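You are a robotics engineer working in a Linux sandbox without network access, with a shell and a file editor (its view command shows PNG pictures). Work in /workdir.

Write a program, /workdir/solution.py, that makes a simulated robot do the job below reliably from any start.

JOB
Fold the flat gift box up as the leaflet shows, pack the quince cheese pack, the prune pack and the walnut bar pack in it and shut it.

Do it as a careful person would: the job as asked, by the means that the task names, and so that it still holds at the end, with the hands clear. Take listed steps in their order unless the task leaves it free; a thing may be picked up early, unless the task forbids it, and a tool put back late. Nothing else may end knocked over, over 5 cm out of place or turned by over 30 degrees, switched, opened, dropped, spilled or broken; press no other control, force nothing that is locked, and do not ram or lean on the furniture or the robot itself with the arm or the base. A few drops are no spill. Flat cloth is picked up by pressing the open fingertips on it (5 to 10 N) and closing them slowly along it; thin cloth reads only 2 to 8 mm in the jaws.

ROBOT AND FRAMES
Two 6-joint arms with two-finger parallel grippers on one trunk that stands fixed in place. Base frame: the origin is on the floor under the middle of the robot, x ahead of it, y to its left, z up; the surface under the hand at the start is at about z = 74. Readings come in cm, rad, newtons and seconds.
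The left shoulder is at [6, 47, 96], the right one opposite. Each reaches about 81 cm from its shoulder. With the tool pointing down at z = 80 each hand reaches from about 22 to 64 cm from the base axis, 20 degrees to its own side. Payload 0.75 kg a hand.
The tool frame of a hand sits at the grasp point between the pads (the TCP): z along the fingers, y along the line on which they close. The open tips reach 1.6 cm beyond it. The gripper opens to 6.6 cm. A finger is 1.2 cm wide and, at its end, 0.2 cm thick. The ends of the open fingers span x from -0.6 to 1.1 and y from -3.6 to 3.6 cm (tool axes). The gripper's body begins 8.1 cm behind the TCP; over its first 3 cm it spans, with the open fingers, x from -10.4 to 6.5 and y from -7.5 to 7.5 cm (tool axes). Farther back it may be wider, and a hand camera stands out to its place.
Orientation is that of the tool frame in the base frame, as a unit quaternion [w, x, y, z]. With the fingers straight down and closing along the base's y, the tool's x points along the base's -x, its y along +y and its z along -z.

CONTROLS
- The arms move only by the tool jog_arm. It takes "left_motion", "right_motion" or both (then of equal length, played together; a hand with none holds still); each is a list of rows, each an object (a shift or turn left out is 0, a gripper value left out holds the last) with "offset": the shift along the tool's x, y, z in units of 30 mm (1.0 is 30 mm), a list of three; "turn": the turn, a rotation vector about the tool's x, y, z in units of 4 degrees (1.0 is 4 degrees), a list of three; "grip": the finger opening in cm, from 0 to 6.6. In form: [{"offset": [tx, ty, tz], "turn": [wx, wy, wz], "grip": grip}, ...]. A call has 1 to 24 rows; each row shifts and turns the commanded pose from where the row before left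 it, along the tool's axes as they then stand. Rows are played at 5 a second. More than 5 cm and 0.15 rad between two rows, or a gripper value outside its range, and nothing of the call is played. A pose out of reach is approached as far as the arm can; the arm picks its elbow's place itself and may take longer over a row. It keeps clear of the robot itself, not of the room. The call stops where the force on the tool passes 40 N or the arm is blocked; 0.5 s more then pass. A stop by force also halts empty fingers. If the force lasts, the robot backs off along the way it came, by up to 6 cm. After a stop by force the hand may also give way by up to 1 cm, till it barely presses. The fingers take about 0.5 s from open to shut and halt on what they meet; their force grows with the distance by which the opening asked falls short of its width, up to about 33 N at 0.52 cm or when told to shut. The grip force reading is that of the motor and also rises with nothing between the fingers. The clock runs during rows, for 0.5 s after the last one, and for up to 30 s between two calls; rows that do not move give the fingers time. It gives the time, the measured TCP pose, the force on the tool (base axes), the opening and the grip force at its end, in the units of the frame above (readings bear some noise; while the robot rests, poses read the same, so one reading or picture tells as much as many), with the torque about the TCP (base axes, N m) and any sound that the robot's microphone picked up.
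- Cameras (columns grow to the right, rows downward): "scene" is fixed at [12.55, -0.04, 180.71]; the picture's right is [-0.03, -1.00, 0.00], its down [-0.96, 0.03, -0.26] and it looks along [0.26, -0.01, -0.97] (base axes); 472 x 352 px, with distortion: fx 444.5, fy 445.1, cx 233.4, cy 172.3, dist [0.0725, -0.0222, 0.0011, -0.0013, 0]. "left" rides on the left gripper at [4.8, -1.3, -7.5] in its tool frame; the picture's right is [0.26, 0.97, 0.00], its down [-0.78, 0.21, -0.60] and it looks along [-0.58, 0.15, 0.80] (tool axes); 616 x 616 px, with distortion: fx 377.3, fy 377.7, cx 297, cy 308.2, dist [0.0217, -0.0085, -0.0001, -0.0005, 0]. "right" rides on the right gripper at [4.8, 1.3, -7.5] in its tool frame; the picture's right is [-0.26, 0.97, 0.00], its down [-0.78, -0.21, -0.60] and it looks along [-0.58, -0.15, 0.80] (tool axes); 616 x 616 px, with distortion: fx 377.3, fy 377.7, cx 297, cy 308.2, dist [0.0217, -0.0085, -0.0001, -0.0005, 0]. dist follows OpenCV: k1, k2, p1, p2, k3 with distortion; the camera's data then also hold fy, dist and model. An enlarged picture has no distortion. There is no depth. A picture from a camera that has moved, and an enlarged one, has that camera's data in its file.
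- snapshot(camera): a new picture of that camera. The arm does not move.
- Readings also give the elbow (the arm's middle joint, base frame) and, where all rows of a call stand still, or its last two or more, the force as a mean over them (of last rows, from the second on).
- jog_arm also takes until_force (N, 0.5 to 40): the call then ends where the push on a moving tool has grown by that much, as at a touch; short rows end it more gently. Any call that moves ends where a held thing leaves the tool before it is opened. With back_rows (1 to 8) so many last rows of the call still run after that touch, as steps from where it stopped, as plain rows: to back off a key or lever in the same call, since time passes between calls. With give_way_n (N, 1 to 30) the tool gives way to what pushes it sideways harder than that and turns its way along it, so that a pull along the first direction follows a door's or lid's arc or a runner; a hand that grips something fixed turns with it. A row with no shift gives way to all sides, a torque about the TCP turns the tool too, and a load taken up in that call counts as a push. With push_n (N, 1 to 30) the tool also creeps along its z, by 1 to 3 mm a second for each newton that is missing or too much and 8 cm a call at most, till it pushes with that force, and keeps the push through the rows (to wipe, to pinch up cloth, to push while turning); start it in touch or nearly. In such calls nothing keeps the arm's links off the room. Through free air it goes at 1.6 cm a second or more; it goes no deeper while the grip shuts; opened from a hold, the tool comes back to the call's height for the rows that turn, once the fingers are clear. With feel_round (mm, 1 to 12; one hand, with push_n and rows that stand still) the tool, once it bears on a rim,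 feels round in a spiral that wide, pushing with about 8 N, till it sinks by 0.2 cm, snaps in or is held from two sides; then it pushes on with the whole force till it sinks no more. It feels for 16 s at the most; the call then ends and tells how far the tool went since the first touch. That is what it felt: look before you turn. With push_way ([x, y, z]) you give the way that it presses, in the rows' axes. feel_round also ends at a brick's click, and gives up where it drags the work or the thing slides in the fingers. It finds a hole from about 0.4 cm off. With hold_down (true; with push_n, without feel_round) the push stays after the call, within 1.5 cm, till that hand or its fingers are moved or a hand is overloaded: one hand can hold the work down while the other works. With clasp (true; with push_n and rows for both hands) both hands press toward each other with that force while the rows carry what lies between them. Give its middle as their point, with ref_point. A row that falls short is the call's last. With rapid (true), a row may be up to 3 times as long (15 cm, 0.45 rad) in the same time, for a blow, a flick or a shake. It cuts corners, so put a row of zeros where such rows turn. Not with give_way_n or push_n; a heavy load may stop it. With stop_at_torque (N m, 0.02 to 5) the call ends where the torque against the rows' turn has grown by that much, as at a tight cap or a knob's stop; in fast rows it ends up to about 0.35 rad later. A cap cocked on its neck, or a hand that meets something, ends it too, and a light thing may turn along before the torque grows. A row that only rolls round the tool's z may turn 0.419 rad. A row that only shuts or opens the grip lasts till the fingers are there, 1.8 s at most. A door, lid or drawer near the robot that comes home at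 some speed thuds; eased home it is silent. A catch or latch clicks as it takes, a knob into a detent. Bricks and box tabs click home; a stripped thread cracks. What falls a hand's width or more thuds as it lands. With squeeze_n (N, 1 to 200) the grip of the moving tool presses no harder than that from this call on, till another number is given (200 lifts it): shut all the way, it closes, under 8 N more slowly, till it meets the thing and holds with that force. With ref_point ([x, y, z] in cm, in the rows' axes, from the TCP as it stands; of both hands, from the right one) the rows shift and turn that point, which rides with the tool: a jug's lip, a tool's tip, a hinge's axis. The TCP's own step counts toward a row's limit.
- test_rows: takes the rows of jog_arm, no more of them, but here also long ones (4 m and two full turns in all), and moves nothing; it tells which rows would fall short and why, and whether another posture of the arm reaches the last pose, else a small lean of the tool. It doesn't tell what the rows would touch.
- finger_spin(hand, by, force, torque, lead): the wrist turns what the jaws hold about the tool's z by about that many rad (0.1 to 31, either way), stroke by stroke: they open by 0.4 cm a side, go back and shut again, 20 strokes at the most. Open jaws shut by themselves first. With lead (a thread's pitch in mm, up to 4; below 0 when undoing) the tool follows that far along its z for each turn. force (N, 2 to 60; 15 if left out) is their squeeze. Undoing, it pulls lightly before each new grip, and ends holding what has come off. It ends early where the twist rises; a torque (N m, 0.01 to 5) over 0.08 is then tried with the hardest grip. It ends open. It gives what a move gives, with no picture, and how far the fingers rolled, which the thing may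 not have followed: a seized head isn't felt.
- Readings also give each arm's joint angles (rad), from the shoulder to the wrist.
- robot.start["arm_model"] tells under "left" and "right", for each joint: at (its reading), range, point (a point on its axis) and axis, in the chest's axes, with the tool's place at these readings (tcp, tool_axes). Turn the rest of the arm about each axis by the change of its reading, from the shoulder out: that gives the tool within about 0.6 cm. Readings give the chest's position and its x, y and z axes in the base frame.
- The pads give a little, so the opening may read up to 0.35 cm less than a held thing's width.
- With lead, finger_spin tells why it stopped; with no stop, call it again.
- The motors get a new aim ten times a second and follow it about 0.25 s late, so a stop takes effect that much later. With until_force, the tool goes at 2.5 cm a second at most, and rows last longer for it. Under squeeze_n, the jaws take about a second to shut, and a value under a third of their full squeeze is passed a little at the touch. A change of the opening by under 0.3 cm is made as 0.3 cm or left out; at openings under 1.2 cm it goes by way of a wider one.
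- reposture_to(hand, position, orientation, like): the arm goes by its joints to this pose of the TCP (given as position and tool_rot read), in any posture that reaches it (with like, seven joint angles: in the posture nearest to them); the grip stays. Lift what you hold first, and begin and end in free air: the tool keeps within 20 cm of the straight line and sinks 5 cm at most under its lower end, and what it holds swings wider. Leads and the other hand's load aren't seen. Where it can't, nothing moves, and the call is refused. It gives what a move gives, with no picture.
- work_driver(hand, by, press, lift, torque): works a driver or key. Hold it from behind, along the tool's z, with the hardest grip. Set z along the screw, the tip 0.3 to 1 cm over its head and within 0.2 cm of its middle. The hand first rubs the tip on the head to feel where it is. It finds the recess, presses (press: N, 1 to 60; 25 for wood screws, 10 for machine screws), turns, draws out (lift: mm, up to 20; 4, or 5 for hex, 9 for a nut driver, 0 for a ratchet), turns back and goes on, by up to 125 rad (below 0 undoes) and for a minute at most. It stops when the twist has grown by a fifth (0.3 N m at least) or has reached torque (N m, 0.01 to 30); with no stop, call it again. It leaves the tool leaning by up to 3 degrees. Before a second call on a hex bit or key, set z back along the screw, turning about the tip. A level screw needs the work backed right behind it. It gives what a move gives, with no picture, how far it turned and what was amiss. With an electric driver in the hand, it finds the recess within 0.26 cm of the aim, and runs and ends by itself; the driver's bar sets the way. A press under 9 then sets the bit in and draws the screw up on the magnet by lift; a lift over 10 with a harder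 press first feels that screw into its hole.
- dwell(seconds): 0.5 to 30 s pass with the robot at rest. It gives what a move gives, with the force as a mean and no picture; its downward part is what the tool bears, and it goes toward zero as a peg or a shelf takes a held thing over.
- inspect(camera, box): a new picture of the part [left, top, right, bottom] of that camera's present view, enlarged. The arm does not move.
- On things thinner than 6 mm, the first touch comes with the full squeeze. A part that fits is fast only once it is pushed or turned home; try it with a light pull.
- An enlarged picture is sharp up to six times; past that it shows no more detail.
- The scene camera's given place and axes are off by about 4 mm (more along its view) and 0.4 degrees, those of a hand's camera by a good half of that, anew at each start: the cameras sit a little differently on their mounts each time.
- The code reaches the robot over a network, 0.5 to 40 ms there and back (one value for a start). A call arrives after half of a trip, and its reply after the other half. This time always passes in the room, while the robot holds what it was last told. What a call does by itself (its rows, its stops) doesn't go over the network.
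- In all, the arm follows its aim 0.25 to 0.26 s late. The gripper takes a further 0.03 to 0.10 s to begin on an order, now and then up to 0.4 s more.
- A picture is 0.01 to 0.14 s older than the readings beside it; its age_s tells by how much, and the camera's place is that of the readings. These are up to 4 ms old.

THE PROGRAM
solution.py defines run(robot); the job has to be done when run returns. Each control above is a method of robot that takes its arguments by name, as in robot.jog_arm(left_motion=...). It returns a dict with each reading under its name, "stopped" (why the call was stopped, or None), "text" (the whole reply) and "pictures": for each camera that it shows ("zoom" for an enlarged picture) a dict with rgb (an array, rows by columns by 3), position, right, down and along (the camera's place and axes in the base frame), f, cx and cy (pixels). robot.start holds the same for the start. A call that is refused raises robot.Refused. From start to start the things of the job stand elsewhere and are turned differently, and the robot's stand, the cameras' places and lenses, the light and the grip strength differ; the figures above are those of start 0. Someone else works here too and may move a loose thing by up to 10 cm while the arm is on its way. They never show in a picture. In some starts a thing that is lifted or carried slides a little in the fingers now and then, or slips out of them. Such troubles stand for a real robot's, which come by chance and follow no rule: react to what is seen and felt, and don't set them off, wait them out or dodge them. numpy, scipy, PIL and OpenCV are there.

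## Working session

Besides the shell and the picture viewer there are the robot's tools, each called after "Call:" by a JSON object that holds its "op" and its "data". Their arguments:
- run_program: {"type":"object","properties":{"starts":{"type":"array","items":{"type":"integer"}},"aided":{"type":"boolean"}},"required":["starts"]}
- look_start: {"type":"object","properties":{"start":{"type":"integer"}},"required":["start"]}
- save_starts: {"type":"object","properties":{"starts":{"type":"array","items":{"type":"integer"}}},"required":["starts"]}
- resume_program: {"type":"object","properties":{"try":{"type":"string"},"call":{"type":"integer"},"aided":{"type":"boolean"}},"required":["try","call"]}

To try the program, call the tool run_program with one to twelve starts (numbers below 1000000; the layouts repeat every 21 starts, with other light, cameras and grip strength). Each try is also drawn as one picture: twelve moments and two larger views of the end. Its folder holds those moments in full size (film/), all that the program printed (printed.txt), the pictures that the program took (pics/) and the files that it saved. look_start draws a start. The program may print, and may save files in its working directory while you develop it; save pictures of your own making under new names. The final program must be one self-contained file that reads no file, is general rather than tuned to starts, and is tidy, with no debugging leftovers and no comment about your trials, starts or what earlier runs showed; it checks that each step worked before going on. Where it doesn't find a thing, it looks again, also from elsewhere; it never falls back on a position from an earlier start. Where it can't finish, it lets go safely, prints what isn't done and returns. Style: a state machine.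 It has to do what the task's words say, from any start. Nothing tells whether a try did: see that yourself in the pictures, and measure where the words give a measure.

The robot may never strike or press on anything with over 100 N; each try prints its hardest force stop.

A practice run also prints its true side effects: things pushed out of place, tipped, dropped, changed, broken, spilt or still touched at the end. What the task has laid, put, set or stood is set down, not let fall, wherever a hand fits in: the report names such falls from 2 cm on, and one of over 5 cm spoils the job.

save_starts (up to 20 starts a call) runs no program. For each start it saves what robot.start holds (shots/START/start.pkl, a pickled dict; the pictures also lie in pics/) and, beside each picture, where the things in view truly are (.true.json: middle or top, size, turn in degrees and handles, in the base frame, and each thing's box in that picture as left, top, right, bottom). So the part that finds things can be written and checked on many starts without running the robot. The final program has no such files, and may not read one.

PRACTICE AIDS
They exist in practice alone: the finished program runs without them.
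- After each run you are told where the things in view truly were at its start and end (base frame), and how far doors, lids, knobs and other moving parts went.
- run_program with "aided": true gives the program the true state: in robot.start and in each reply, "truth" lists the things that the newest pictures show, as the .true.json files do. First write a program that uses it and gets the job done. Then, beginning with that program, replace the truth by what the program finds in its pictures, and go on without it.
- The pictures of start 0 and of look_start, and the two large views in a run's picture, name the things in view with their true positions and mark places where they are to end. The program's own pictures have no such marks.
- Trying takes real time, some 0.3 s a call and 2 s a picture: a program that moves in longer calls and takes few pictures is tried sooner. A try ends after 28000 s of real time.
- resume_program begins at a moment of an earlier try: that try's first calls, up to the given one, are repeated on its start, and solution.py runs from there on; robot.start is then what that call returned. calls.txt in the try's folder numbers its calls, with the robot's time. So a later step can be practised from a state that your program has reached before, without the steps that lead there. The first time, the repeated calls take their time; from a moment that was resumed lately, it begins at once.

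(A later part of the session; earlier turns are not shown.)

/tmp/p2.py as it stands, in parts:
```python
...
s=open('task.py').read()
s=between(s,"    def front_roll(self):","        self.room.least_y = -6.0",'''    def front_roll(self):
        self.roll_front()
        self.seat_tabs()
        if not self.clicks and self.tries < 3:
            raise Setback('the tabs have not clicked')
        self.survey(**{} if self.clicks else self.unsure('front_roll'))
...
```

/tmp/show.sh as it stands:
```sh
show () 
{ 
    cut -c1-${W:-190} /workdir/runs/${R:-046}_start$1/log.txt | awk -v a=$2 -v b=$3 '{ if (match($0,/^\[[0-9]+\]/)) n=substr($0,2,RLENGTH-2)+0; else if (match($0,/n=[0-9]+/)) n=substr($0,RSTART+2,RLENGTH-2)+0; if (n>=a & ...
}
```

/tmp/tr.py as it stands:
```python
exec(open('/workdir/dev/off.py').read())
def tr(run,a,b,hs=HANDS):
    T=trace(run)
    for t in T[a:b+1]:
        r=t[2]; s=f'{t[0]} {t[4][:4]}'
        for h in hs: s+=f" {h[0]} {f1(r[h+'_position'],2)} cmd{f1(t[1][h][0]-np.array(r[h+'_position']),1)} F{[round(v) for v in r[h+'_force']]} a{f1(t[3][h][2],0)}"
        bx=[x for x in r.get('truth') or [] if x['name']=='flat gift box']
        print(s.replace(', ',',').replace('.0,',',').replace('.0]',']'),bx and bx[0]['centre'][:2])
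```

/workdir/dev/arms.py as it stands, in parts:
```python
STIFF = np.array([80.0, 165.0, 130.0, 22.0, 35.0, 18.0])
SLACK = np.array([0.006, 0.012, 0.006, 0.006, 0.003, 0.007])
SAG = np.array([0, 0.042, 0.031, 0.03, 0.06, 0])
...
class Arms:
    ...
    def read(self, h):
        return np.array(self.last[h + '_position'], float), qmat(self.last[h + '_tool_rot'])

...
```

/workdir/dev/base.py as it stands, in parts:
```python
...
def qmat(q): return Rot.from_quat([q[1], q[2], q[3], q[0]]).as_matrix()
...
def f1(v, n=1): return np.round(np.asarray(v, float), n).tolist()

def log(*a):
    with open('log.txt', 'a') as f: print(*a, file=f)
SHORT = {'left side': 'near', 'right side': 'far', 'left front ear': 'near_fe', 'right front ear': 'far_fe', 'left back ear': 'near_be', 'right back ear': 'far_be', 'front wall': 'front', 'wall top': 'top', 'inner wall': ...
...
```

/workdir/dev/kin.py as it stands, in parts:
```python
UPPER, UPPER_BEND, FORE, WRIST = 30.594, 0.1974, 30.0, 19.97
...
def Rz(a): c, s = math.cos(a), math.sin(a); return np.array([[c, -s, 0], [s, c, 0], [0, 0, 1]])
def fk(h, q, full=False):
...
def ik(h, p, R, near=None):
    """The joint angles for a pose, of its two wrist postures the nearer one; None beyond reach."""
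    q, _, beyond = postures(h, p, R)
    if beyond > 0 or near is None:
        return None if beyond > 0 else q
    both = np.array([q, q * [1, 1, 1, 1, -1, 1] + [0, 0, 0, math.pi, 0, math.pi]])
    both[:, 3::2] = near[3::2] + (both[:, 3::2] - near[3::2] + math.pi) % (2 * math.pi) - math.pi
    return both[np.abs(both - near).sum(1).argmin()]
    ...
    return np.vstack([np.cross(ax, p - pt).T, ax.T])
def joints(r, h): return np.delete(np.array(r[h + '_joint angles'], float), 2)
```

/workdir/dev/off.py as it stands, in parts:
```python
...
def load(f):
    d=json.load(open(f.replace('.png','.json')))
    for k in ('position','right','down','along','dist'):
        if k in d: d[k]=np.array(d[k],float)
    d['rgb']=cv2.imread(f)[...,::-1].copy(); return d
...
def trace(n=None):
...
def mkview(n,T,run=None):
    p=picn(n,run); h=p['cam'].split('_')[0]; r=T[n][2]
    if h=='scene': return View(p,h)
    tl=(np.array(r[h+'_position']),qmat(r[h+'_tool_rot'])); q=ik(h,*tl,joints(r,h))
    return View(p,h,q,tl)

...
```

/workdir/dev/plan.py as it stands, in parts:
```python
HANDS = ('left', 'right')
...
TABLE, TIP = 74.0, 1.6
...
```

```bash
cd /workdir; cat > /tmp/ear.py <<'EOF'
import sys,re,glob
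run=sys.argv[1]
for d in sorted(glob.glob(f'/workdir/runs/{run}_start*'),key=lambda s:int(s.split('start')[1])):
    st=''; cur={}; out=[]; prev=''
    for l in open(d+'/log.txt'):
        if l.startswith('=='): st=l.split()[1]
        if l.startswith('END'): break
        for m in re.finditer(r' ((?:far|near)(?:_fe|_be)?)\??=(-?\d+)',l):
            k,v=m[1],int(m[2])
            if k in cur and cur[k]>=82 and v<cur[k]-3 and v<(84 if '_' in k else 80) and cur[k]<100: out.append(f'{st}{l.split()[0]}{l.split()[1]} {k} {cur[k]}->{v}')
            cur[k]=v
    print(d.split('start')[1], '; '.join(out))
EOF
python3 /tmp/ear.py 046; echo; python3 /tmp/ear.py 045; . /tmp/show.sh; show 16 258 344
```

```text
1 sides[140]look near 99->48
4 
5 
6 sides[139]look far 89->43
7 
8 sides[79]look near 96->46; ears[239]bear far_be 88->83; ears[240]bear far_be 83->79; ears[247]ear far 83->78; front_up[341]look near_fe 88->79; front_roll[413]look near_fe 88->82; front_roll[435]look near_fe 89->81; front_roll[459]look near_fe 89->80
9 
10 
11 ears[209]ear near_fe 85->77
12 ears[219]bear far_be 89->80; front_up[275]look near_fe 88->79
16 ears[227]bear far_be 89->81
18 

1 sides[157]look near 87->42; back_up[339]clamp far_fe 85->81
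3 front_up[319]look far_fe 88->83
4 
5 wings_in[317]clamp near_fe 85->81; wings_in[317]clamp far_fe 84->80
7 ears[232]dragged near 85->79; back_up[338]clamp far_fe 84->80
9 sides[68]look near 84->40
12 
13 
16 
18 sides[68]look near 82->40
19 front_up[292]look near_fe 89->83
20 
[259] look s 0.79 372 d=[-0.5,-0.1,0.0] WRONG {far_be: 89/76} near_be=89 near_fe=89 near=88 
== ears n=259 t=542 real=1018
== front_up n=259 t=542 real=1018
   choose right 1.1 (-1,) [0.0, 5.0, 0.3, 0.2, -0.1, -1.0]
[261] look l 0.65 37 d=[-0.5,-0.1,-0.0] WRONG {far_be: 89/76}  
[263] bear 13 sent 4 idle 4 l:[-0.4,5.3,0.4] e=[-0.4,0.3,-0.0] F=[-2,1,15] g=4.99  
[264] bear 13 sent 6 idle 4 l:[-0.4,5.3,0.4] e=[-0.4,0.3,-0.0] F=[-6,4,18] g=4.99  
[266] look r 0.93 55 d=[-0.5,-0.2,0.0] WRONG {far_be: 89/76}  
[268] look r 0.92 46 d=[-0.5,-0.3,-0.0] WRONG {far_be: 89/76}  
[269] down r:[-0.3,-20.6,0.1] e=[-0.3,-0.1,0.0] F=[-3,-6,12] g=6.6  
[271] in r:[-0.2,-19.7,0.1] e=[-0.2,0.0,0.0] F=[-10,-21,12] g=6.6  
[272] up r:[0.3,-16.5,4.7] e=[0.3,0.5,0.4] F=[-8,-14,11] g=6.6 inner=57 far_be=77 top=12 box=39.1,10.0,-8
[274] look r 0.74 54 d=[-0.5,-0.2,-0.2] WRONG {far_be: 89/77} inner=26 top=2 
[275] under r:[-0.1,-15.9,3.1] e=[-0.1,-0.4,-0.3] F=[-1,-2,-5] g=3.04 front=4 inner=33 top=6 
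[277] shut r:[-0.0,-16.3,2.9] e=[-0.0,0.4,0.3] F=[6,9,0] g=0.18 front=8 inner=36 top=8 
[278] front up r:[-0.1,-9.3,8.3] e=[-0.1,-0.4,-0.6] F=[-13,-22,-3] g=0.18 front=87 inner=8 top=-1 box=39.0,9.8,-9
[284] look s 0.80 386 d=[-0.5,-0.0,0.2] WRONG {far_be: 89/77} front=48 inner=20 top=2 box=39.0,9.9,-9
== front_top n=284 t=589 real=1109
   choose right -9.0 None 
   place [35.0, 4.0, 0.0] 1.1
[286] look r 0.66 59 d=[-0.5,0.0,0.2] WRONG {far_be: 89/77}  
[288] bear 7 sent -2 idle 2 r:[-0.2,-2.5,1.3] e=[-0.2,0.5,0.9] F=[2,4,3] g=4.99  
[289] bear 7 sent 4 idle 2 r:[-0.4,-2.9,0.5] e=[-0.4,0.1,0.0] F=[0,0,8] g=4.99  
[291] look l 0.70 32 d=[-0.5,0.0,0.2] WRONG {far_be: 89/77}  
[293] bear 7 sent -2 idle 3 l:[-0.2,22.1,0.7] e=[-0.2,0.1,0.2] F=[-3,0,4] g=4.99  
[294] bear 7 sent 4 idle 3 l:[-0.2,22.1,0.4] e=[-0.2,0.1,-0.0] F=[-1,0,13] g=4.99  
[295] wiped l:[-6.5,14.8,0.5] e=[-0.6,-0.5,0.1] F=[4,-2,0] g=4.99 r:[-2.8,-10.0,0.5] e=[-0.7,-0.6,0.0] F=[0,2,6] g=4.99 front=46 near=87 far=82 box=35.8,4.6,-3
[296] dragged l:[-6.3,15.0,0.5] e=[-0.4,-0.4,0.0] F=[-8,2,9] g=4.99 r:[-2.5,-9.8,0.5] e=[-0.4,-0.4,-0.0] F=[-10,-10,17] g=4.94  box=36.1,4.8,-3
[301] look s 0.77 376 d=[-0.5,0.1,0.0] WRONG {far_be: 89/77, front: 50/45} front?=45 box=36.4,5.0,-3
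   choose right 0.8 (1,) [-0.0, 5.0, 0.4, 0.4, -0.1, -0.9]
[303] look l 0.75 57 d=[-0.5,0.1,-0.1] WRONG {far_be: 89/77, front: 50/45}  
[305] bear 12 sent 3 idle 3 l:[-0.2,5.1,0.6] e=[-0.2,0.1,0.0] F=[-2,2,12] g=4.99  
[306] bear 12 sent 6 idle 3 l:[-0.1,5.1,0.6] e=[-0.1,0.1,0.0] F=[-1,3,14] g=4.99  box=36.4,4.9,-3
[308] look r* 0.44 20 d=[-0.5,0.1,-0.0] WRONG {far_be: 89/77, front: 50/45}  
[310] look r* 0.36 9 d=[-0.5,0.1,-0.0] WRONG {far_be: 89/77, front: 50/45}  
[313] shut r:[0.1,-12.4,4.1] e=[0.1,0.1,-0.1] F=[-6,-6,5] g=0.23 front=53 inner=10 top=6 
[314] top r:[0.1,-12.8,3.9] e=[0.1,0.6,0.7] F=[-4,-8,7] g=0.26 front=48 inner=11 top=32 
[315] top r:[0.1,-13.9,2.5] e=[0.1,0.0,0.5] F=[-8,-14,7] g=0.23 front=26 inner=13 top=86 
[318] look r 0.87 46 d=[-0.4,-0.0,0.2] WRONG {far_be: 89/77} front=38 inner=17 top=49 
== front_roll n=318 t=646 real=1215
   choose right 0.8 (1,) [0.0, 5.0, 0.4, 0.4, -0.1, -0.9]
   place [35.0, 4.0, 0.0] 0.9
[322] bend r:[-0.2,-6.8,2.4] e=[-0.2,-0.7,-0.3] F=[-6,-8,6] g=4.47 front=88 inner=64 near_fe=90 near=89 far_fe=90 far=89 top=87 
[323] low r:[-0.2,-7.7,0.9] e=[-0.2,-0.1,0.3] F=[-10,-16,8] g=3.33 inner=63 top=88 
  STOP 324 stopped in row 8 (right hand): the held thing left the tool; the commanded pose is now the measured one
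[326] squeeze 90.0/70.1/110.0 r:[0.3,-8.6,2.2] e=[0.3,0.2,0.4] F=[8,14,-1] g=0.83 front=90 inner=110 far=88 top=70 box=36.7,5.1,-2
[327] pushed 6 89.7/79.4/101.0 6.2 r:[0.3,-8.6,1.8] e=[0.3,0.2,0.9] F=[1,2,11] g=0.91 inner=101 far=89 top=79 
[329] squeeze 89.7/79.3/101.1 r:[0.2,-8.8,2.7] e=[0.2,0.1,0.9] F=[4,7,0] g=0.83  box=36.7,5.0,-2
  SOUND 330 click, click
[330] pushed 10 89.6/83.0/97.4 7.7 r:[0.1,-8.9,0.9] e=[0.1,-0.0,0.0] F=[2,3,12] g=0.91 inner=97 near_be=88 top=83 box=36.8,4.9,-2
[331] rolled 89.5/82.1/97.0 r:[0.3,-8.7,8.5] e=[0.3,0.2,1.0] F=[0,-1,-6] g=2.99 top=82 box=36.8,5.0,-2
[333] look r 0.68 102 d=[-0.5,-0.1,-0.5] WRONG {far_be: 89/77}  
[339] seat 90.1/85.3/93.9 r:[0.1,-8.6,5.4] e=[0.1,-0.1,-0.1] F=[-3,-4,18] g=6.55 inner=94 top=85 
[344] look s 0.77 403 d=[-0.4,0.0,-0.5] WRONG {far_be: 89/77}  
== back_up n=344 t=691 real=1298
   choose left 1.3 (15, -1) 
```

```bash
cd /workdir; for k in 4 7 9 11; do echo "--- $k"; grep -h "^T \|bear 13" runs/047_start$k/log.txt | sed 's/lean //; s/flip -1 //; s/tilt/t/; s/push/p/; s/down/d/' | cut -c1-140; done
```

```text
--- 4
[96] bear 13 sent 4 idle 3 r:[-4.4,-2.0,0.6] e=[-0.4,-0.0,0.0] F=[-5,-10,15] g=4.99  box=34.9,7.2,0
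T far 10 t 5 p 8.5+0 d -3: 1.4 e0=[-0.2,0.4,0.2] F0=[14.0,-3.0,3.0] e=[-1.5,0.2,-0.8] F=[19.0,-9.0,-6.0] 
T far 10 t 5 p 8.5+0 d -3: 3.0 e0=[-1.0,-0.1,0.1] F0=[15.0,-6.0,5.0] e=[-1.4,0.2,-0.8] F=[20.0,-9.0,-7.0] box=33.4,7.6,1
T far 10 t 5 p 5+0 d -3: 2.9 e0=[-0.8,0.1,0.1] F0=[6.0,1.0,4.0] e=[-1.5,-0.3,-0.8] F=[7.0,-2.0,-7.0] box=33.2,7.6,2
T far 10 t 5 p 8.5+0 d 0: 2.9 e0=[-1.5,-0.7,0.1] F0=[14.0,-8.0,-1.0] e=[-1.8,-0.3,-0.7] F=[16.0,-8.0,-6.0] box=32.8,7.7,3
T far 10 t 5 p 5+5 d -3: 1.9 e0=[-0.6,0.0,0.1] F0=[9.0,-2.0,2.0] e=[-2.4,-0.5,-0.9] F=[17.0,-10.0,-6.0] box=32.2,7.9,4
T far 10 t 5 p 8.5+0 d -7: 3.0 e0=[-0.6,0.0,0.1] F0=[18.0,-7.0,7.0] e=[-2.4,-0.9,-0.8] F=[17.0,-12.0,-6.0] 
T far 4 t 0 p 8.5+0 d -3: 1.1 e0=[-1.4,-0.1,0.1] F0=[8.0,1.0,6.0] e=[-2.4,-0.7,-0.8] F=[17.0,-12.0,-7.0] box=32.1,7.9,5
T far 10 t -5 p 8.5+0 d -3: 0.0 e0=[-0.6,0.1,0.8] F0=[13.0,-2.0,9.0] e=[-2.3,-0.7,-0.5] F=[12.0,-7.0,-1.0] 
T far 0 t 0 p 8.5+0 d -3: 1.0 e0=[-1.2,-0.2,0.1] F0=[13.0,-7.0,6.0] e=[-2.3,-0.7,-0.8] F=[16.0,-13.0,-7.0] 
T far 20 t 10 p 8.5+0 d -3: 1.1 e0=[-0.8,0.2,0.1] F0=[17.0,-6.0,4.0] e=[-2.4,-0.5,-0.7] F=[16.0,-8.0,-6.0] 
[183] bear 13 sent 4 idle 4 l:[-0.3,4.9,0.9] e=[-0.3,-0.1,0.3] F=[-3,4,17] g=4.96  box=32.1,7.8,4
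T front 0 t 25 p 8.5+0 d -3: 2.1/6.3/6.2 e0=[0.2,-0.3,-0.1] F0=[-7.0,-20.0,11.0] e=[0.6,-0.3,-0.2] F=[-0.0,-15.0,-6.0] 
T front 0 t 25 p 8.5+0 d -3: 2.9/7.0/6.6 e0=[0.2,-0.0,-0.1] F0=[-6.0,-17.0,10.0] e=[0.4,-0.1,-0.2] F=[0.0,-14.0,-6.0] 
T front 0 t 25 p 5+0 d -3: 4.5/4.9/4.5 e0=[0.0,-0.5,-0.0] F0=[-7.0,-14.0,8.0] e=[0.3,-0.1,-0.2] F=[1.0,-8.0,-5.0] box=32.4,7.7,5
T front 0 t 25 p 8.5+0 d 0: 3.3/5.7/5.3 e0=[-0.0,0.0,-0.1] F0=[-7.0,-19.0,6.0] e=[0.2,-0.1,-0.2] F=[-1.0,-13.0,-7.0] box=32.5,7.8,6
T front 0 t 25 p 5+5 d -3: 3.0/6.7/6.4 e0=[-0.0,-0.6,-0.1] F0=[-6.0,-15.0,16.0] e=[0.4,0.1,-0.1] F=[-1.0,-13.0,-7.0] box=32.6,8.0,7
T front 0 -1 25 SETBACK stopped in row 1 (right hand): the force on the tool passed 
T front 0 t 5 p 8.5+0 d -3: 0.1/0.7/0.9 e0=[-0.6,3.0,1.2] F0=[-4.0,-5.0,2.0] e=[-0.3,3.2,1.5] F=[1.0,-1.0,-6.0] box=32.5,7.6,7
T front 0 t 15 p 8.5+0 d -3: 0.0/0.7/0.9 e0=[-0.3,2.3,1.1] F0=[-6.0,-7.0,2.0] e=[-0.1,2.8,1.7] F=[1.0,-1.0,-7.0] box=32.6,7.6,7
T front 0 t 35 p 8.5+0 d -3: -0.0/0.7/0.8 e0=[-0.8,2.0,1.0] F0=[-5.0,-5.0,4.0] e=[-0.5,2.4,1.8] F=[0.0,-0.0,-7.0] box=32.7,7.5,7
T front 10 t 15 p 8.5+0 d -3: 0.1/0.7/0.8 e0=[-0.7,2.6,1.1] F0=[-6.0,-8.0,3.0] e=[-0.4,3.0,1.6] F=[2.0,-0.0,-7.0] box=32.8,7.2,7
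--- 7
[84] bear 13 sent 4 idle 3 r:[-4.1,-2.2,0.5] e=[-0.1,-0.2,-0.0] F=[0,-2,12] g=4.94  box=34.0,7.8,-2
[85] bear 13 sent 8 idle 3 r:[-4.1,-2.2,0.5] e=[-0.1,-0.2,-0.0] F=[-1,-4,16] g=4.94  
T far 10 t 5 p 8.5+0 d -3: 9.5 e0=[-0.2,0.4,-0.2] F0=[21.0,-8.0,-2.0] e=[-0.3,0.8,-0.4] F=[20.0,-5.0,-7.0] 
T far 10 t 5 p 8.5+0 d -3: 10.3 e0=[-0.1,0.6,-0.2] F0=[21.0,-6.0,-4.0] e=[-0.1,0.8,-0.3] F=[24.0,-9.0,-7.0] box=33.5,8.3,1
T far 10 t 5 p 5+0 d -3: 11.5 e0=[0.0,0.4,-0.2] F0=[20.0,-10.0,-4.0] e=[-0.0,0.5,-0.3] F=[17.0,-6.0,-8.0] box=33.4,8.4,1
T far 10 t 5 p 8.5+0 d 0: 10.9 e0=[-0.1,0.4,0.0] F0=[23.0,-9.0,-5.0] e=[-0.2,0.6,-0.3] F=[23.0,-7.0,-7.0] box=33.1,8.7,3
T far 10 t 5 p 5+5 d -3: 7.5 e0=[-0.0,0.3,-0.2] F0=[16.0,-6.0,-4.0] e=[-0.5,1.0,-0.6] F=[21.0,-5.0,-7.0] box=32.4,8.9,6
T far 10 t 5 p 8.5+0 d -7: -0.0 e0=[-0.1,0.5,-0.2] F0=[22.0,-9.0,2.0] e=[-3.6,-0.8,-1.0] F=[10.0,-9.0,-6.0] box=32.0,9.0,8
T far 4 t 0 p 8.5+0 d -3: -0.0 e0=[-0.1,0.4,-0.0] F0=[21.0,-7.0,-0.0] e=[-3.6,-0.9,-1.0] F=[9.0,-10.0,-6.0] box=32.0,9.1,9
T far 10 t -5 p 8.5+0 d -3: 0.0 e0=[-0.9,-0.1,0.5] F0=[8.0,-0.0,8.0] e=[-2.9,-0.5,-0.8] F=[10.0,-7.0,-4.0] 
T far 0 t 0 p 8.5+0 d -3: 1.0 e0=[-0.1,0.5,-0.0] F0=[22.0,-8.0,-2.0] e=[-4.0,-1.2,-1.0] F=[10.0,-12.0,-7.0] box=31.8,9.1,10
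T far 20 t 10 p 8.5+0 d -3: 9.2 e0=[-0.1,0.6,-0.2] F0=[17.0,-2.0,-1.0] e=[-0.2,0.9,-0.5] F=[21.0,-3.0,-8.0] box=31.6,9.3,11
[173] bear 13 sent 4 idle 3 l:[-0.2,5.1,0.5] e=[-0.2,0.1,-0.0] F=[-1,2,14] g=4.92  box=31.6,9.2,11
T front 0 t 25 p 8.5+0 d -3: 6.8/4.7/4.1 e0=[0.1,-0.0,-0.1] F0=[-3.0,-15.0,7.0] e=[-0.0,1.1,0.4] F=[1.0,-6.0,-6.0] 
T front 0 t 25 p 8.5+0 d -3: 10.7/7.5/6.7 e0=[-0.0,0.1,-0.1] F0=[-4.0,-15.0,9.0] e=[-0.1,1.2,0.4] F=[2.0,-5.0,-8.0] box=31.2,10.9,11
T front 0 t 25 p 5+0 d -3: 6.9/5.0/4.4 e0=[0.2,-0.0,-0.1] F0=[-3.0,-12.0,10.0] e=[0.3,0.1,0.1] F=[1.0,-7.0,-6.0] box=31.1,11.2,11
T front 0 t 25 p 8.5+0 d 0: 4.6/5.5/5.0 e0=[0.0,0.1,-0.1] F0=[-4.0,-15.0,5.0] e=[0.2,0.3,0.1] F=[1.0,-10.0,-6.0] box=31.1,11.6,12
T front 0 t 25 p 5+5 d -3: 12.7/8.1/7.2 e0=[0.1,-0.0,-0.1] F0=[-4.0,-10.0,5.0] e=[-0.5,1.8,0.4] F=[2.0,-4.0,-7.0] box=30.9,12.2,12
T front 0 t 25 p 8.5+0 d -7: 12.4/7.8/6.9 e0=[0.0,-0.2,-0.1] F0=[-3.0,-18.0,19.0] e=[-0.2,1.3,0.4] F=[1.0,-3.0,-6.0] box=30.8,12.9,12
T front 0 t 5 p 8.5+0 d -3: 6.1/4.9/4.3 e0=[-0.0,0.4,-0.1] F0=[-5.0,-21.0,9.0] e=[0.1,1.1,0.1] F=[2.0,-8.0,-6.0] box=30.6,14.1,13
T front 0 t 15 p 8.5+0 d -3: 6.0/5.6/5.0 e0=[-0.1,0.3,-0.1] F0=[-2.0,-17.0,9.0] e=[0.2,0.8,0.2] F=[2.0,-8.0,-5.0] box=30.4,15.0,13
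T front 0 t 35 p 8.5+0 d -3: 6.2/5.7/5.1 e0=[0.0,0.2,-0.1] F0=[-3.0,-14.0,6.0] e=[0.0,0.4,0.3] F=[2.0,-8.0,-6.0] box=30.2,15.6,13
T front 10 t 15 p 8.5+0 d -3: 0.1/-0.1/0.1 e0=[0.0,0.3,-0.1] F0=[-2.0,-15.0,8.0] e=[-1.3,3.0,0.6] F=[0.0,-1.0,-6.0] box=30.2,15.7,13
--- 9
[94] bear 13 sent 4 idle 4 r:[-4.3,-2.1,0.7] e=[-0.3,-0.1,0.2] F=[-4,-6,14] g=4.98  box=34.7,7.5,-2
[95] bear 13 sent 7 idle 4 r:[-4.3,-2.1,0.7] e=[-0.3,-0.1,0.1] F=[-3,-6,17] g=4.95  
T far 10 t 5 p 8.5+0 d -3: -0.0 e0=[-0.3,0.3,-0.1] F0=[18.0,-6.0,-2.0] e=[-3.1,-1.1,-0.9] F=[11.0,-10.0,-4.0] 
T far 10 t 5 p 8.5+0 d -3: 5.9 e0=[-0.2,0.4,-0.1] F0=[20.0,-8.0,-2.0] e=[-0.3,0.8,-0.5] F=[21.0,-7.0,-7.0] box=34.0,8.1,1
T far 10 t 5 p 5+0 d -3: 6.6 e0=[-0.2,0.2,-0.1] F0=[18.0,-10.0,-1.0] e=[-0.2,0.4,-0.4] F=[18.0,-9.0,-7.0] box=33.9,8.1,2 tilt 1
T far 10 t 5 p 8.5+0 d 0: -0.0 e0=[-0.3,0.3,-0.1] F0=[19.0,-6.0,-5.0] e=[-3.4,-1.0,-0.8] F=[11.0,-9.0,-5.0] box=33.6,8.5,5
T far 10 t 5 p 5+5 d -3: -0.0 e0=[-0.1,0.2,-0.1] F0=[18.0,-8.0,-4.0] e=[-3.6,-0.8,-0.8] F=[6.0,-3.0,-2.0] box=33.0,8.7,8
T far 10 t 5 p 8.5+0 d -7: 5.0 e0=[-0.2,0.5,-0.1] F0=[12.0,1.0,5.0] e=[-0.4,0.9,-0.6] F=[19.0,-4.0,-7.0] box=32.7,8.9,10
T far 4 t 0 p 8.5+0 d -3: 1.0 e0=[-0.3,0.3,0.1] F0=[20.0,-6.0,2.0] e=[-3.8,-1.1,-0.8] F=[7.0,-7.0,-4.0] box=32.5,9.0,11
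T far 10 t -5 p 8.5+0 d -3: 1.0 e0=[-0.6,0.1,0.7] F0=[9.0,0.0,10.0] e=[-2.5,-0.4,-0.6] F=[8.0,-6.0,-2.0] box=32.5,8.9,11
T far 0 t 0 p 8.5+0 d -3: 4.3 e0=[-0.3,0.2,0.1] F0=[12.0,2.0,-2.0] e=[-0.4,0.6,-0.6] F=[17.0,-6.0,-7.0] box=32.3,9.0,12
T far 20 t 10 p 8.5+0 d -3: 7.1 e0=[-0.4,0.4,-0.1] F0=[10.0,3.0,-0.0] e=[-0.4,0.7,-0.5] F=[18.0,-3.0,-8.0] box=32.1,9.1,13
[182] bear 13 sent 4 idle 5 l:[-0.1,5.0,0.8] e=[-0.1,0.0,0.2] F=[-3,4,19] g=4.95  box=32.0,8.9,13
T front 0 t 25 p 8.5+0 d -3: 2.8/6.1/5.7 e0=[-0.2,-0.1,0.1] F0=[-8.0,-21.0,14.0] e=[0.3,0.1,0.1] F=[2.0,-13.0,-6.0] 
T front 0 t 25 p 8.5+0 d -3: 11.1/9.4/8.6 e0=[-0.1,0.1,0.2] F0=[-2.0,-15.0,10.0] e=[-0.2,1.4,0.5] F=[2.0,-6.0,-5.0] box=32.1,9.2,14
T front 0 t 25 p 5+0 d -3: 6.9/5.7/5.1 e0=[-0.1,-0.0,0.1] F0=[-4.0,-12.0,13.0] e=[0.1,0.2,0.2] F=[4.0,-4.0,-7.0] box=32.0,9.3,14
T front 0 t 25 p 8.5+0 d 0: 11.8/8.7/7.9 e0=[-0.2,0.1,0.2] F0=[-5.0,-19.0,7.0] e=[-0.5,1.5,0.4] F=[2.0,-6.0,-5.0] box=32.0,9.7,15
T front 0 t 25 p 5+5 d -3: 14.9/9.8/8.8 e0=[-0.2,0.1,0.2] F0=[-4.0,-12.0,10.0] e=[-0.7,2.2,0.5] F=[1.0,-6.0,-6.0] box=31.9,9.7,15
T front 0 t 25 p 8.5+0 d -7: 14.5/9.4/8.5 e0=[-0.1,-0.1,0.2] F0=[-3.0,-17.0,17.0] e=[-0.6,1.8,0.4] F=[1.0,-4.0,-6.0] box=32.0,9.7,15
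T front 0 t 5 p 8.5+0 d -3: 4.6/6.5/6.0 e0=[-0.3,0.4,0.1] F0=[-4.0,-19.0,10.0] e=[0.0,0.4,-0.1] F=[3.0,-12.0,-6.0] box=32.0,9.9,16
T front 0 t 15 p 8.5+0 d -3: 4.1/6.0/5.6 e0=[-0.2,0.3,0.1] F0=[-1.0,-15.0,11.0] e=[-0.0,0.2,-0.2] F=[1.0,-13.0,-4.0] 
T front 0 t 35 p 8.5+0 d -3: 15.4/8.1/7.1 e0=[-0.3,0.9,0.2] F0=[-4.0,-10.0,4.0] e=[-1.0,2.3,0.5] F=[3.0,-2.0,-7.0] box=31.9,10.2,16
T front 10 t 15 p 8.5+0 d -3: 5.8/6.9/6.4 e0=[-0.1,0.6,0.0] F0=[-3.0,-18.0,7.0] e=[0.1,0.6,0.0] F=[2.0,-11.0,-5.0] box=31.8,10.3,17
--- 11
[91] bear 13 sent 4 idle 3 r:[-4.2,-2.0,0.8] e=[-0.2,-0.0,0.3] F=[-3,-7,14] g=4.93  box=34.4,7.5,-4
T far 10 t 5 p 8.5+0 d -3: 2.3 e0=[-0.5,0.2,-0.0] F0=[17.0,-6.0,1.0] e=[-1.2,0.4,-0.9] F=[18.0,-8.0,-8.0] 
T far 10 t 5 p 8.5+0 d -3: 3.3 e0=[-0.2,0.2,-0.0] F0=[17.0,-6.0,1.0] e=[-1.1,0.7,-0.9] F=[18.0,-8.0,-8.0] box=32.0,8.0,-1
T far 10 t 5 p 5+0 d -3: 7.0 e0=[-0.2,0.3,-0.0] F0=[18.0,-10.0,-1.0] e=[-0.3,0.5,-0.6] F=[16.0,-8.0,-9.0] box=31.6,8.1,-1
T far 10 t 5 p 8.5+0 d 0: -0.0 e0=[-0.5,0.3,-0.0] F0=[16.0,-5.0,-2.0] e=[-3.1,-0.9,-0.8] F=[10.0,-10.0,-5.0] box=30.7,8.2,2
T far 10 t 5 p 5+5 d -3: 0.7 e0=[-0.1,0.3,-0.0] F0=[14.0,-5.0,-1.0] e=[-1.6,0.6,-0.9] F=[12.0,-1.0,-5.0] box=29.0,8.3,4
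T far 10 t 5 p 8.5+0 d -7: -0.0 e0=[-0.6,0.4,-0.0] F0=[14.0,-4.0,9.0] e=[-2.5,-0.3,-0.8] F=[8.0,-7.0,-4.0] box=29.0,8.3,4
T far 4 -1 0 SETBACK left hand out of reach, approached as far as the arm can: ro
T far 10 -1 -5 SETBACK left hand out of reach, approached as far as the arm can: ro
T far 0 -1 0 SETBACK left hand out of reach, approached as far as the arm can: ro
T far 20 t 10 p 8.5+0 d -3: 0.0 e0=[-3.1,-0.9,0.3] F0=[10.0,-4.0,3.0] e=[-4.9,-1.3,-0.4] F=[8.0,-7.0,-7.0] box=28.6,8.1,4
[171] bear 13 sent 4 idle 3 l:[-1.5,4.5,0.7] e=[-1.5,-0.5,0.1] F=[-2,4,9] g=4.97  box=28.6,8.0,4
[172] bear 13 sent 10 idle 3 l:[-1.5,4.5,0.7] e=[-1.5,-0.5,0.1] F=[-2,3,16] g=4.97  
T front 0 t 25 p 8.5+0 d -3: 2.6/5.5/5.1 e0=[0.1,-0.2,0.2] F0=[-11.0,-27.0,18.0] e=[0.5,0.1,0.1] F=[-1.0,-13.0,-6.0] 
T front 0 -1 25 SETBACK stopped in row 1 (right hand): the force on the tool passed 
T front 0 t 25 p 5+0 d -3: 10.8/8.1/7.2 e0=[0.2,-0.1,0.3] F0=[-4.0,-12.0,4.0] e=[0.6,0.7,1.2] F=[0.0,-7.0,-7.0] box=29.4,9.0,5
T front 0 t 25 p 8.5+0 d 0: 0.0/0.6/0.8 e0=[-0.1,1.9,1.4] F0=[-2.0,-4.0,2.0] e=[-0.1,2.2,1.7] F=[-0.0,-1.0,-7.0] box=29.8,8.7,5
T front 0 t 25 p 5+5 d -3: 0.0/0.1/0.2 e0=[0.1,-0.1,0.3] F0=[-6.0,-14.0,4.0] e=[-0.5,2.7,1.8] F=[-1.0,-1.0,-7.0] box=30.0,10.0,6
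T front 0 t 25 p 8.5+0 d -7: 5.0/10.1/9.5 e0=[0.1,-0.2,0.2] F0=[-6.0,-20.0,12.0] e=[0.9,0.6,1.3] F=[0.0,-12.0,-5.0] box=30.0,11.1,8
T front 0 t 5 p 8.5+0 d -3: 3.8/9.3/8.9 e0=[0.4,0.2,0.3] F0=[-5.0,-22.0,5.0] e=[0.9,0.9,1.0] F=[2.0,-9.0,-4.0] box=30.0,12.1,10
T front 0 t 15 p 8.5+0 d -3: 0.1/-0.1/0.1 e0=[-0.5,2.5,1.2] F0=[-4.0,-6.0,2.0] e=[-0.4,2.9,1.7] F=[-1.0,-1.0,-7.0] box=30.1,12.0,10
T front 0 t 35 p 8.5+0 d -3: 0.3/0.6/0.8 e0=[0.1,0.0,0.4] F0=[-5.0,-15.0,4.0] e=[-0.7,2.4,1.8] F=[0.0,-1.0,-7.0] box=30.1,12.6,11
T front 10 t 15 p 8.5+0 d -3: 0.0/0.2/0.3 e0=[0.2,0.2,0.3] F0=[-8.0,-21.0,2.0] e=[-0.7,3.2,1.5] F=[-1.0,-1.0,-6.0] box=30.0,13.1,12
```

```bash
cd /workdir; cat dev/off.py | head -40; cat /tmp/tr.py; cat > /tmp/fp.py <<'EOF'
exec(open('/workdir/dev/off.py').read())
def fperp(r,h):
    R=qmat(r[h+'_tool_rot']); F=np.array(r[h+'_force']); t=np.array(r[h+'_wrist_torque'])
    tw=t+np.cross(R[:,2]*WRIST/100,F)
    return np.cross(R[:,2],tw)/((WRIST+TIP)/100)
def fp(run,a,b):
    import pickle
    T=[]
    with open(f'/workdir/runs/{run}/trace.pkl','rb') as f:
        while 1:
            try: T.append(pickle.load(f))
            except EOFError: break
    for n,sent,r,aim,c,x in T:
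        if a<=n<=b and c=='jog_arm':
            B=Rz(x[2]); s=f'{n}'
            for h in HANDS:
                R=qmat(r[h+'_tool_rot']); want=aim[h][2]; want=want-R[:,2]*(want@R[:,2])
                s+=f' {h[0]} want {f1(want@B,0)} got {f1(fperp(r,h)@B,1)} F {f1(np.array(r[h+"_force"])@B,0)}'
            tr={SHORT.get(v['name'].replace('flat gift box ','')):v.get('now') for v in r.get('truth') or []}
            print(s.replace(', ',',').replace('.0,',',').replace('.0]',']'),tr.get('far'),tr.get('inner'))
EOF
python3 -c "
exec(open('/tmp/fp.py').read()); fp('047_start9',92,135)"
```

```text
import sys,json,pickle,glob
sys.path.insert(0,'/workdir/dev')
for _f in ('base','kin','model','see','plan','arms','job','task'): exec(open(f'/workdir/dev/{_f}.py').read())
def load(f):
    d=json.load(open(f.replace('.png','.json')))
    for k in ('position','right','down','along','dist'):
        if k in d: d[k]=np.array(d[k],float)
    d['rgb']=cv2.imread(f)[...,::-1].copy(); return d
def sheet(ims,cols,path='/tmp/a.png',size=None):
    if size: ims=[cv2.resize(i,size,interpolation=cv2.INTER_AREA) for i in ims]
    ims=list(ims)
    while len(ims)%cols: ims.append(ims[0]*0)
    cv2.imwrite(path,np.vstack([np.hstack(ims[i:i+cols]) for i in range(0,len(ims),cols)])[...,::-1])

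def rundir(n=None):
    if isinstance(n,str): return '/workdir/runs/'+n
    return sorted(glob.glob('/workdir/runs/*'))[-1] if n is None else glob.glob('/workdir/runs/%03d*'%n)[0]
def trace(n=None):
    out=[]
    with open(rundir(n)+'/trace.pkl','rb') as f:
        while True:
            try:
                t=pickle.load(f)
                if out and 'left_position' not in t[2]: t[2].update({k:v for k,v in out[-1][2].items() if k not in t[2]})
                out.append(t)
            except EOFError: return out

def picn(n,run=None):
    d=pickle.load(open(rundir(run)+f'/pic{n}.pkl','rb')); d['rgb']=cv2.imdecode(d['rgb'],-1); return d
def picns(run=None): return sorted(int(f.split('pic')[-1][:-4]) for f in glob.glob(rundir(run)+'/pic*.pkl'))

def draw(box,w):
    im=w.pic['rgb'].copy(); k,L,u,n,backed=visible_rim(box,w)
    for p,b in zip(u,backed): cv2.circle(im,tuple(np.round(p).astype(int)),1,(0,255,255) if b else (255,0,0),-1)
    if hasattr(w,'match'):
        k,t,r,wt,bk=w.match
        for p in t[(wt>0)&(np.abs(r)<1.5)]: cv2.circle(im,tuple(np.round(p).astype(int)),1,(0,255,0),-1)
    return im
def truebox(r,box=None):
    T={x['name'].replace('flat gift box ',''):x for x in r['truth']}
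exec(open('/workdir/dev/off.py').read())
def tr(run,a,b,hs=HANDS):
    T=trace(run)
    for t in T[a:b+1]:
        r=t[2]; s=f'{t[0]} {t[4][:4]}'
        for h in hs: s+=f" {h[0]} {f1(r[h+'_position'],2)} cmd{f1(t[1][h][0]-np.array(r[h+'_position']),1)} F{[round(v) for v in r[h+'_force']]} a{f1(t[3][h][2],0)}"
        bx=[x for x in r.get('truth') or [] if x['name']=='flat gift box']
        print(s.replace(', ',',').replace('.0,',',').replace('.0]',']'),bx and bx[0]['centre'][:2])
93 l want [0,0,0] got [-0.4,0.8,0] F [0,-1,-3] r want [0,0,0] got [-1.5,-1.2,-0.8] F [2,1,4] 0.2 0.0
94 l want [0,0,0] got [-1.6,0.4,-0.1] F [1,-0,-3] r want [-1,-1,-1] got [2.6,0.8,0.8] F [-3,-7,14] 0.2 0.0
95 l want [0,0,0] got [-1.5,2.5,0] F [1,-3,-2] r want [-1,-2,-1] got [1.7,-1.8,-0.5] F [-3,-6,17] 0.2 0.0
96 l want [0,0,0] got [10.5,-8.7,0.9] F [-11,9,3] r want [-1,-2,-1] got [1.1,-1.5,-0.4] F [-2,-6,17] 0.2 0.0
98 l want [0,0,-0] got [-0.3,0.9,-0.1] F [0,0,10] r want [-1,-2,-1] got [1,-2.3,-0.8] F [-2,-4,17] 0.2 0.0
99 l want [-5,1,0] got [-18.1,8.4,-0.4] F [19,-10,-1] r want [2,-2,-1] got [5.2,-0.6,0.6] F [-6,-7,17] 0.2 0.0
100 l want [-8,1,0] got [-20.3,6,0.4] F [18,-5,-2] r want [5,-3,-0] got [8.1,-2,0.6] F [-9,-5,16] 0.3 0.0
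102 l want [-8,0,1] got [-20.9,6.2,0.4] F [20,-7,-4] r want [5,-3,-0] got [8,-1.9,0.6] F [-9,-4,14] 0.3 0.0
103 l want [-8,0,1] got [-20.9,6.5,0.4] F [21,-8,-4] r want [5,-3,-0] got [8.6,-1.3,1] F [-9,-6,15] 0.3 0.0
104 l want [-8,0,1] got [-12.6,-0.6,1.1] F [11,2,-4] r want [5,-3,-0] got [7.6,-2.4,0.3] F [-8,-4,15] 0.4 0.0
105 l want [-8,0,1] got [-14.4,0.1,1.1] F [12,1,-5] r want [5,-3,-0] got [7.9,-1.6,0.7] F [-9,-5,14] 0.4 0.0
106 l want [-8,0,1] got [-17.5,3,0.9] F [16,-3,-5] r want [5,-3,-0] got [7.6,-1.8,0.6] F [-9,-5,14] 0.5 0.0
107 l want [-9,0,1] got [-13.7,0.3,1.1] F [12,-0,-5] r want [5,-3,-0] got [7.7,-2.7,0.2] F [-8,-3,14] 0.6 0.0
108 l want [-9,0,1] got [-16.2,1.7,1.1] F [14,-1,-5] r want [5,-3,-0] got [8.5,-0.5,1.3] F [-10,-7,15] 0.6 0.0
109 l want [-9,0,1] got [-8.1,5.9,0.2] F [8,-6,-4] r want [5,-3,-0] got [8.3,-1.4,0.9] F [-9,-5,14] -0.0 0.0
110 l want [-9,0,1] got [-12.3,8.4,0.3] F [12,-9,-4] r want [5,-3,-0] got [8.4,-1.8,0.7] F [-10,-6,14] -0.0 0.0
111 l want [0,0,0] got [-2.5,0.9,-0] F [3,-1,-4] r want [-1,-2,-1] got [-2.1,-9.8,-4.6] F [2,7,14] -0.0 0.0
112 l want [0,0,0] got [-14,8.6,-0.7] F [15,-11,-5] r want [-1,-2,-1] got [-3.1,-8.9,-4.4] F [4,6,14] -0.0 0.0
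114 l want [0,0,-0] got [4.8,-2.1,0.1] F [-5,3,8] r want [-1,-2,-1] got [-3.2,-8.4,-4.2] F [3,6,12] -0.0 0.0
115 l want [-4,0,0] got [-15.9,6.8,-0.1] F [16,-8,-1] r want [2,-3,-1] got [2.8,-3.6,-0.9] F [-4,-3,15] -0.0 0.0
116 l want [-8,1,0] got [-22.3,8.1,0.1] F [20,-8,-2] r want [5,-3,-0] got [6.8,-4.8,-0.7] F [-8,-2,15] -0.0 0.0
117 l want [-9,0,1] got [-22.1,7.4,0.5] F [21,-7,-7] r want [5,-3,-0] got [7.7,-2.1,0.6] F [-9,-5,15] 5.9 0.0
118 l want [0,0,0] got [-0.9,0.3,-0] F [1,-1,-6] r want [-1,-2,-1] got [-0.9,-3.8,-1.8] F [-1,-3,14] 0.9 0.0
119 l want [0,0,0] got [-11.9,8.8,-0.8] F [13,-11,-4] r want [-1,-2,-1] got [-0.5,-3.9,-1.8] F [-1,-3,14] 0.9 0.0
121 l want [0,0,-0] got [-3.7,3,-0.3] F [3,-2,10] r want [-1,-2,-1] got [-1.1,-3.5,-1.7] F [-0,-2,13] 0.9 0.0
122 l want [-3,0,0] got [-12.6,5.9,-0.3] F [12,-6,0] r want [1,-2,-1] got [1.2,-5.9,-2.2] F [-2,1,14] 0.9 0.0
123 l want [-5,1,0] got [-17.5,8.4,-0.4] F [18,-10,-1] r want [3,-3,-1] got [3.8,-7.5,-2.4] F [-4,1,15] 0.9 0.0
124 l want [-5,-0,0] got [-18.2,8.4,-0.1] F [18,-9,-7] r want [3,-3,-0] got [4.7,-3.6,-0.5] F [-6,-4,15] 6.6 0.0
125 l want [0,0,0] got [-0.7,0.7,-0.1] F [0,-1,-5] r want [-1,-2,-1] got [-2,-8.7,-4] F [2,6,13] 0.3 0.0
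126 l want [0,0,0] got [-12.1,8.3,-0.8] F [13,-10,-4] r want [-1,-2,-1] got [-2.5,-9.4,-4.4] F [3,6,14] 0.3 0.0
128 l want [0,0,0] got [-1,0.9,-0.1] F [1,-1,3] r want [-1,-2,-1] got [-2.5,-9.2,-4.4] F [3,7,13] 0.3 0.0
129 l want [-5,0,0] got [-16.4,6.6,-0.2] F [17,-9,-5] r want [2,-2,-1] got [4.7,-1.1,0.5] F [-7,-7,16] 0.3 0.0
130 l want [-8,0,1] got [-20.3,6.8,0.2] F [19,-7,-5] r want [5,-3,-0] got [7,-4,-0.2] F [-8,-3,17] 0.2 0.0
131 l want [-9,0,1] got [-11.1,8.3,0.2] F [11,-9,-5] r want [5,-3,-0] got [5.4,-3.2,-0.2] F [-7,-3,13] -0.0 0.0
132 l want [0,0,0] got [-4.4,3.8,-0.4] F [5,-5,-6] r want [-1,-2,-1] got [-1.9,-7.5,-3.6] F [1,4,12] -0.0 0.0
133 l want [0,0,0] got [-10.6,8.6,-0.9] F [11,-11,-5] r want [-1,-2,-1] got [-1.4,-7.1,-3.3] F [0,3,13] -0.0 0.0
135 l want [0,0,-0] got [-3.9,4.5,-0.5] F [4,-4,10] r want [-1,-2,-1] got [-2.6,-6.8,-3.4] F [2,3,13] -0.0 0.0
```

```bash
cd /workdir; cat > /tmp/fp.py <<'EOF'
exec(open('/workdir/dev/off.py').read())
def fest(r,h,sent):
    q=np.delete(np.array(r[h+'_joint angles'],float),2); e=ik(h,np.array(r[h+'_position']),qmat(r[h+'_tool_rot']),q); q=q if e is None else e
    qc=ik(h,*sent,q); p,R,axes,pts=fk(h,q,True)
    sag=SAG*(np.cross(axes,p-R[:,2]*10-pts)@[0,0,-0.01])
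    d=qc-q+sag; J=np.cross(axes,p+R[:,2]*TIP-pts)/100
    W=1/(SLACK*STIFF)
    F=np.linalg.lstsq(J*W[:,None],d*STIFF*W,rcond=None)[0]
    return F,d
def fp(run,a,b,joints=False):
    for n,sent,r,aim,c,x in trace(run):
        if a<=n<=b and c=='jog_arm':
            B=Rz(x[2]); s=f'{n}'
            for h in HANDS:
                F,d=fest(r,h,sent[h])
                s+=f' {h[0]} want {f1(aim[h][2]@B,0)} got {f1(F@B,1)}'+(f' {f1(d*1000,0)}' if joints else '')
            tr={SHORT.get(v['name'].replace('flat gift box ','')):v.get('now') for v in r.get('truth') or []}
            print(s.replace(', ',',').replace('.0,',',').replace('.0]',']'),tr.get('far'),tr.get('inner'))
EOF
python3 -c "
exec(open('/tmp/fp.py').read()); fp('047_start9',92,135)"; grep -n "def note" -A2 dev/dbg.py | head
```

```text
93 l want [0,0,0] got [-0.1,0.2,3.8] r want [0,0,0] got [-14.2,-32.4,40.8] 0.2 0.0
94 l want [0,0,0] got [-0,0.2,3.5] r want [0,0,-4] got [-1.4,-3.3,3.1] 0.2 0.0
95 l want [0,0,0] got [-0,0.2,3.5] r want [0,0,-7] got [2,4,-9.3] 0.2 0.0
96 l want [0,0,0] got [-18.5,59.2,-65.6] r want [0,0,-7] got [1.9,3.5,-11.4] 0.2 0.0
98 l want [0,0,-3] got [-7.6,8.4,22.1] r want [0,0,-7] got [1.9,3.6,-11.5] 0.2 0.0
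99 l want [-5,0,-3] got [-2,3.6,7.2] r want [4,-0,-7] got [1.5,4.5,-12.4] 0.2 0.0
100 l want [-9,0,-3] got [-3.2,-1.2,-5.5] r want [6,-0,-7] got [4.7,3.6,-11.8] 0.3 0.0
102 l want [-9,0,0] got [-7.1,-1,-4.4] r want [6,-0,-7] got [7.1,3.2,-11.3] 0.3 0.0
103 l want [-9,0,0] got [-6.8,-1.1,-1.4] r want [6,-0,-7] got [7.1,3.3,-11.5] 0.3 0.0
104 l want [-9,-0,0] got [-5.6,-2.4,-4] r want [6,-0,-7] got [7.2,3.7,-12] 0.4 0.0
105 l want [-9,0,0] got [-6.2,-1.7,-2.6] r want [6,0,-7] got [7.3,3.8,-12.1] 0.4 0.0
106 l want [-9,-0,0] got [-6.1,-1.7,-2.6] r want [6,0,-7] got [6.8,2.4,-10.5] 0.5 0.0
107 l want [-9,0,0] got [-5.8,-1.8,-2.8] r want [6,-0,-7] got [6.9,2.5,-10.6] 0.6 0.0
108 l want [-9,0,0] got [-5.5,-2.2,-3.7] r want [6,0,-7] got [6.9,2.5,-10.7] 0.6 0.0
109 l want [-9,0,0] got [-0.7,-1.4,-3.2] r want [6,-0,-7] got [6.6,2.3,-10.6] -0.0 0.0
110 l want [-9,0,0] got [-1.1,-0.5,-1.2] r want [7,-0,-7] got [6.6,2.3,-10.5] -0.0 0.0
111 l want [0,0,0] got [-0.8,-12.6,-34.9] r want [0,0,-7] got [6.6,0.9,-9.1] -0.0 0.0
112 l want [0,0,0] got [-1.8,3.1,11] r want [0,0,-7] got [0.1,1,-9] -0.0 0.0
114 l want [0,0,-3] got [-11.9,15.8,45.7] r want [0,0,-7] got [0.1,1.2,-9.2] -0.0 0.0
115 l want [-5,0,-3] got [-0.6,2.8,6.5] r want [4,-0,-7] got [-0.4,0.9,-8.7] -0.0 0.0
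116 l want [-8,-0,-3] got [-3.8,-0.8,-4.4] r want [6,0,-7] got [2.8,0.7,-8.5] -0.0 0.0
117 l want [-9,0,0] got [-4.7,-4.3,-9.5] r want [7,0,-7] got [6.2,0.9,-8.9] 5.9 0.0
118 l want [0,0,0] got [-3,-10.5,-27.7] r want [0,0,-7] got [7.4,1.1,-9.5] 0.9 0.0
119 l want [0,0,0] got [-0.8,2.4,8.9] r want [0,0,-7] got [1,1.3,-9.7] 0.9 0.0
121 l want [0,0,-3] got [-9.7,13.3,33.9] r want [0,0,-7] got [1,1.3,-9.6] 0.9 0.0
122 l want [-3,0,-3] got [-0.8,2.1,3.5] r want [2,-0,-7] got [0.8,1.3,-9.6] 0.9 0.0
123 l want [-5,-0,-3] got [-2.7,-0.2,-2.7] r want [4,0,-7] got [2.1,1,-9] 0.9 0.0
124 l want [-5,-0,1] got [-2,-3.8,-9.7] r want [4,0,-7] got [4.4,2.3,-10.7] 6.6 0.0
125 l want [0,0,0] got [-0.1,-10.2,-25.2] r want [0,0,-7] got [5,1.6,-10] 0.3 0.0
126 l want [0,0,0] got [-1.4,3.2,10.5] r want [0,0,-7] got [0.5,0.4,-8.5] 0.3 0.0
128 l want [0,0,0] got [-7.6,11.1,24.3] r want [0,0,-7] got [0.4,0.3,-8.4] 0.3 0.0
129 l want [-5,-0,0] got [-1.3,3.3,8.7] r want [4,0,-7] got [1,2.2,-10.6] 0.3 0.0
130 l want [-8,0,0] got [-3.4,-0.8,-1.9] r want [6,-0,-7] got [3.6,1.7,-9.7] 0.2 0.0
131 l want [-9,0,0] got [1.3,-4,-5.1] r want [7,-0,-7] got [5.2,0.4,-8.5] -0.0 0.0
132 l want [0,0,0] got [-2.3,-12.4,-31.8] r want [0,0,-7] got [6.6,0.1,-8.6] -0.0 0.0
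133 l want [0,0,0] got [-1.7,3.6,11.6] r want [0,0,-7] got [0.1,0.3,-8.7] -0.0 0.0
135 l want [0,0,-3] got [-10.1,15.9,39.2] r want [0,0,-7] got [-0.1,0,-8.4] -0.0 0.0
19:    def note(self, r, control, args):
20-        with open('trace.pkl', 'ab') as f: pickle.dump((self.n, dict(self.sent), {k: v for k, v in r.items() if k != 'pictures'}, {h: (a.p, a.R, a.force) for h, a in self.aim.items()}, control, self.est.x.copy()), f)
21-        for x in r.get('truth') or []: self.truth[x['name'].replace('flat gift box ', '')] = dict(x, seen=self.n)
```

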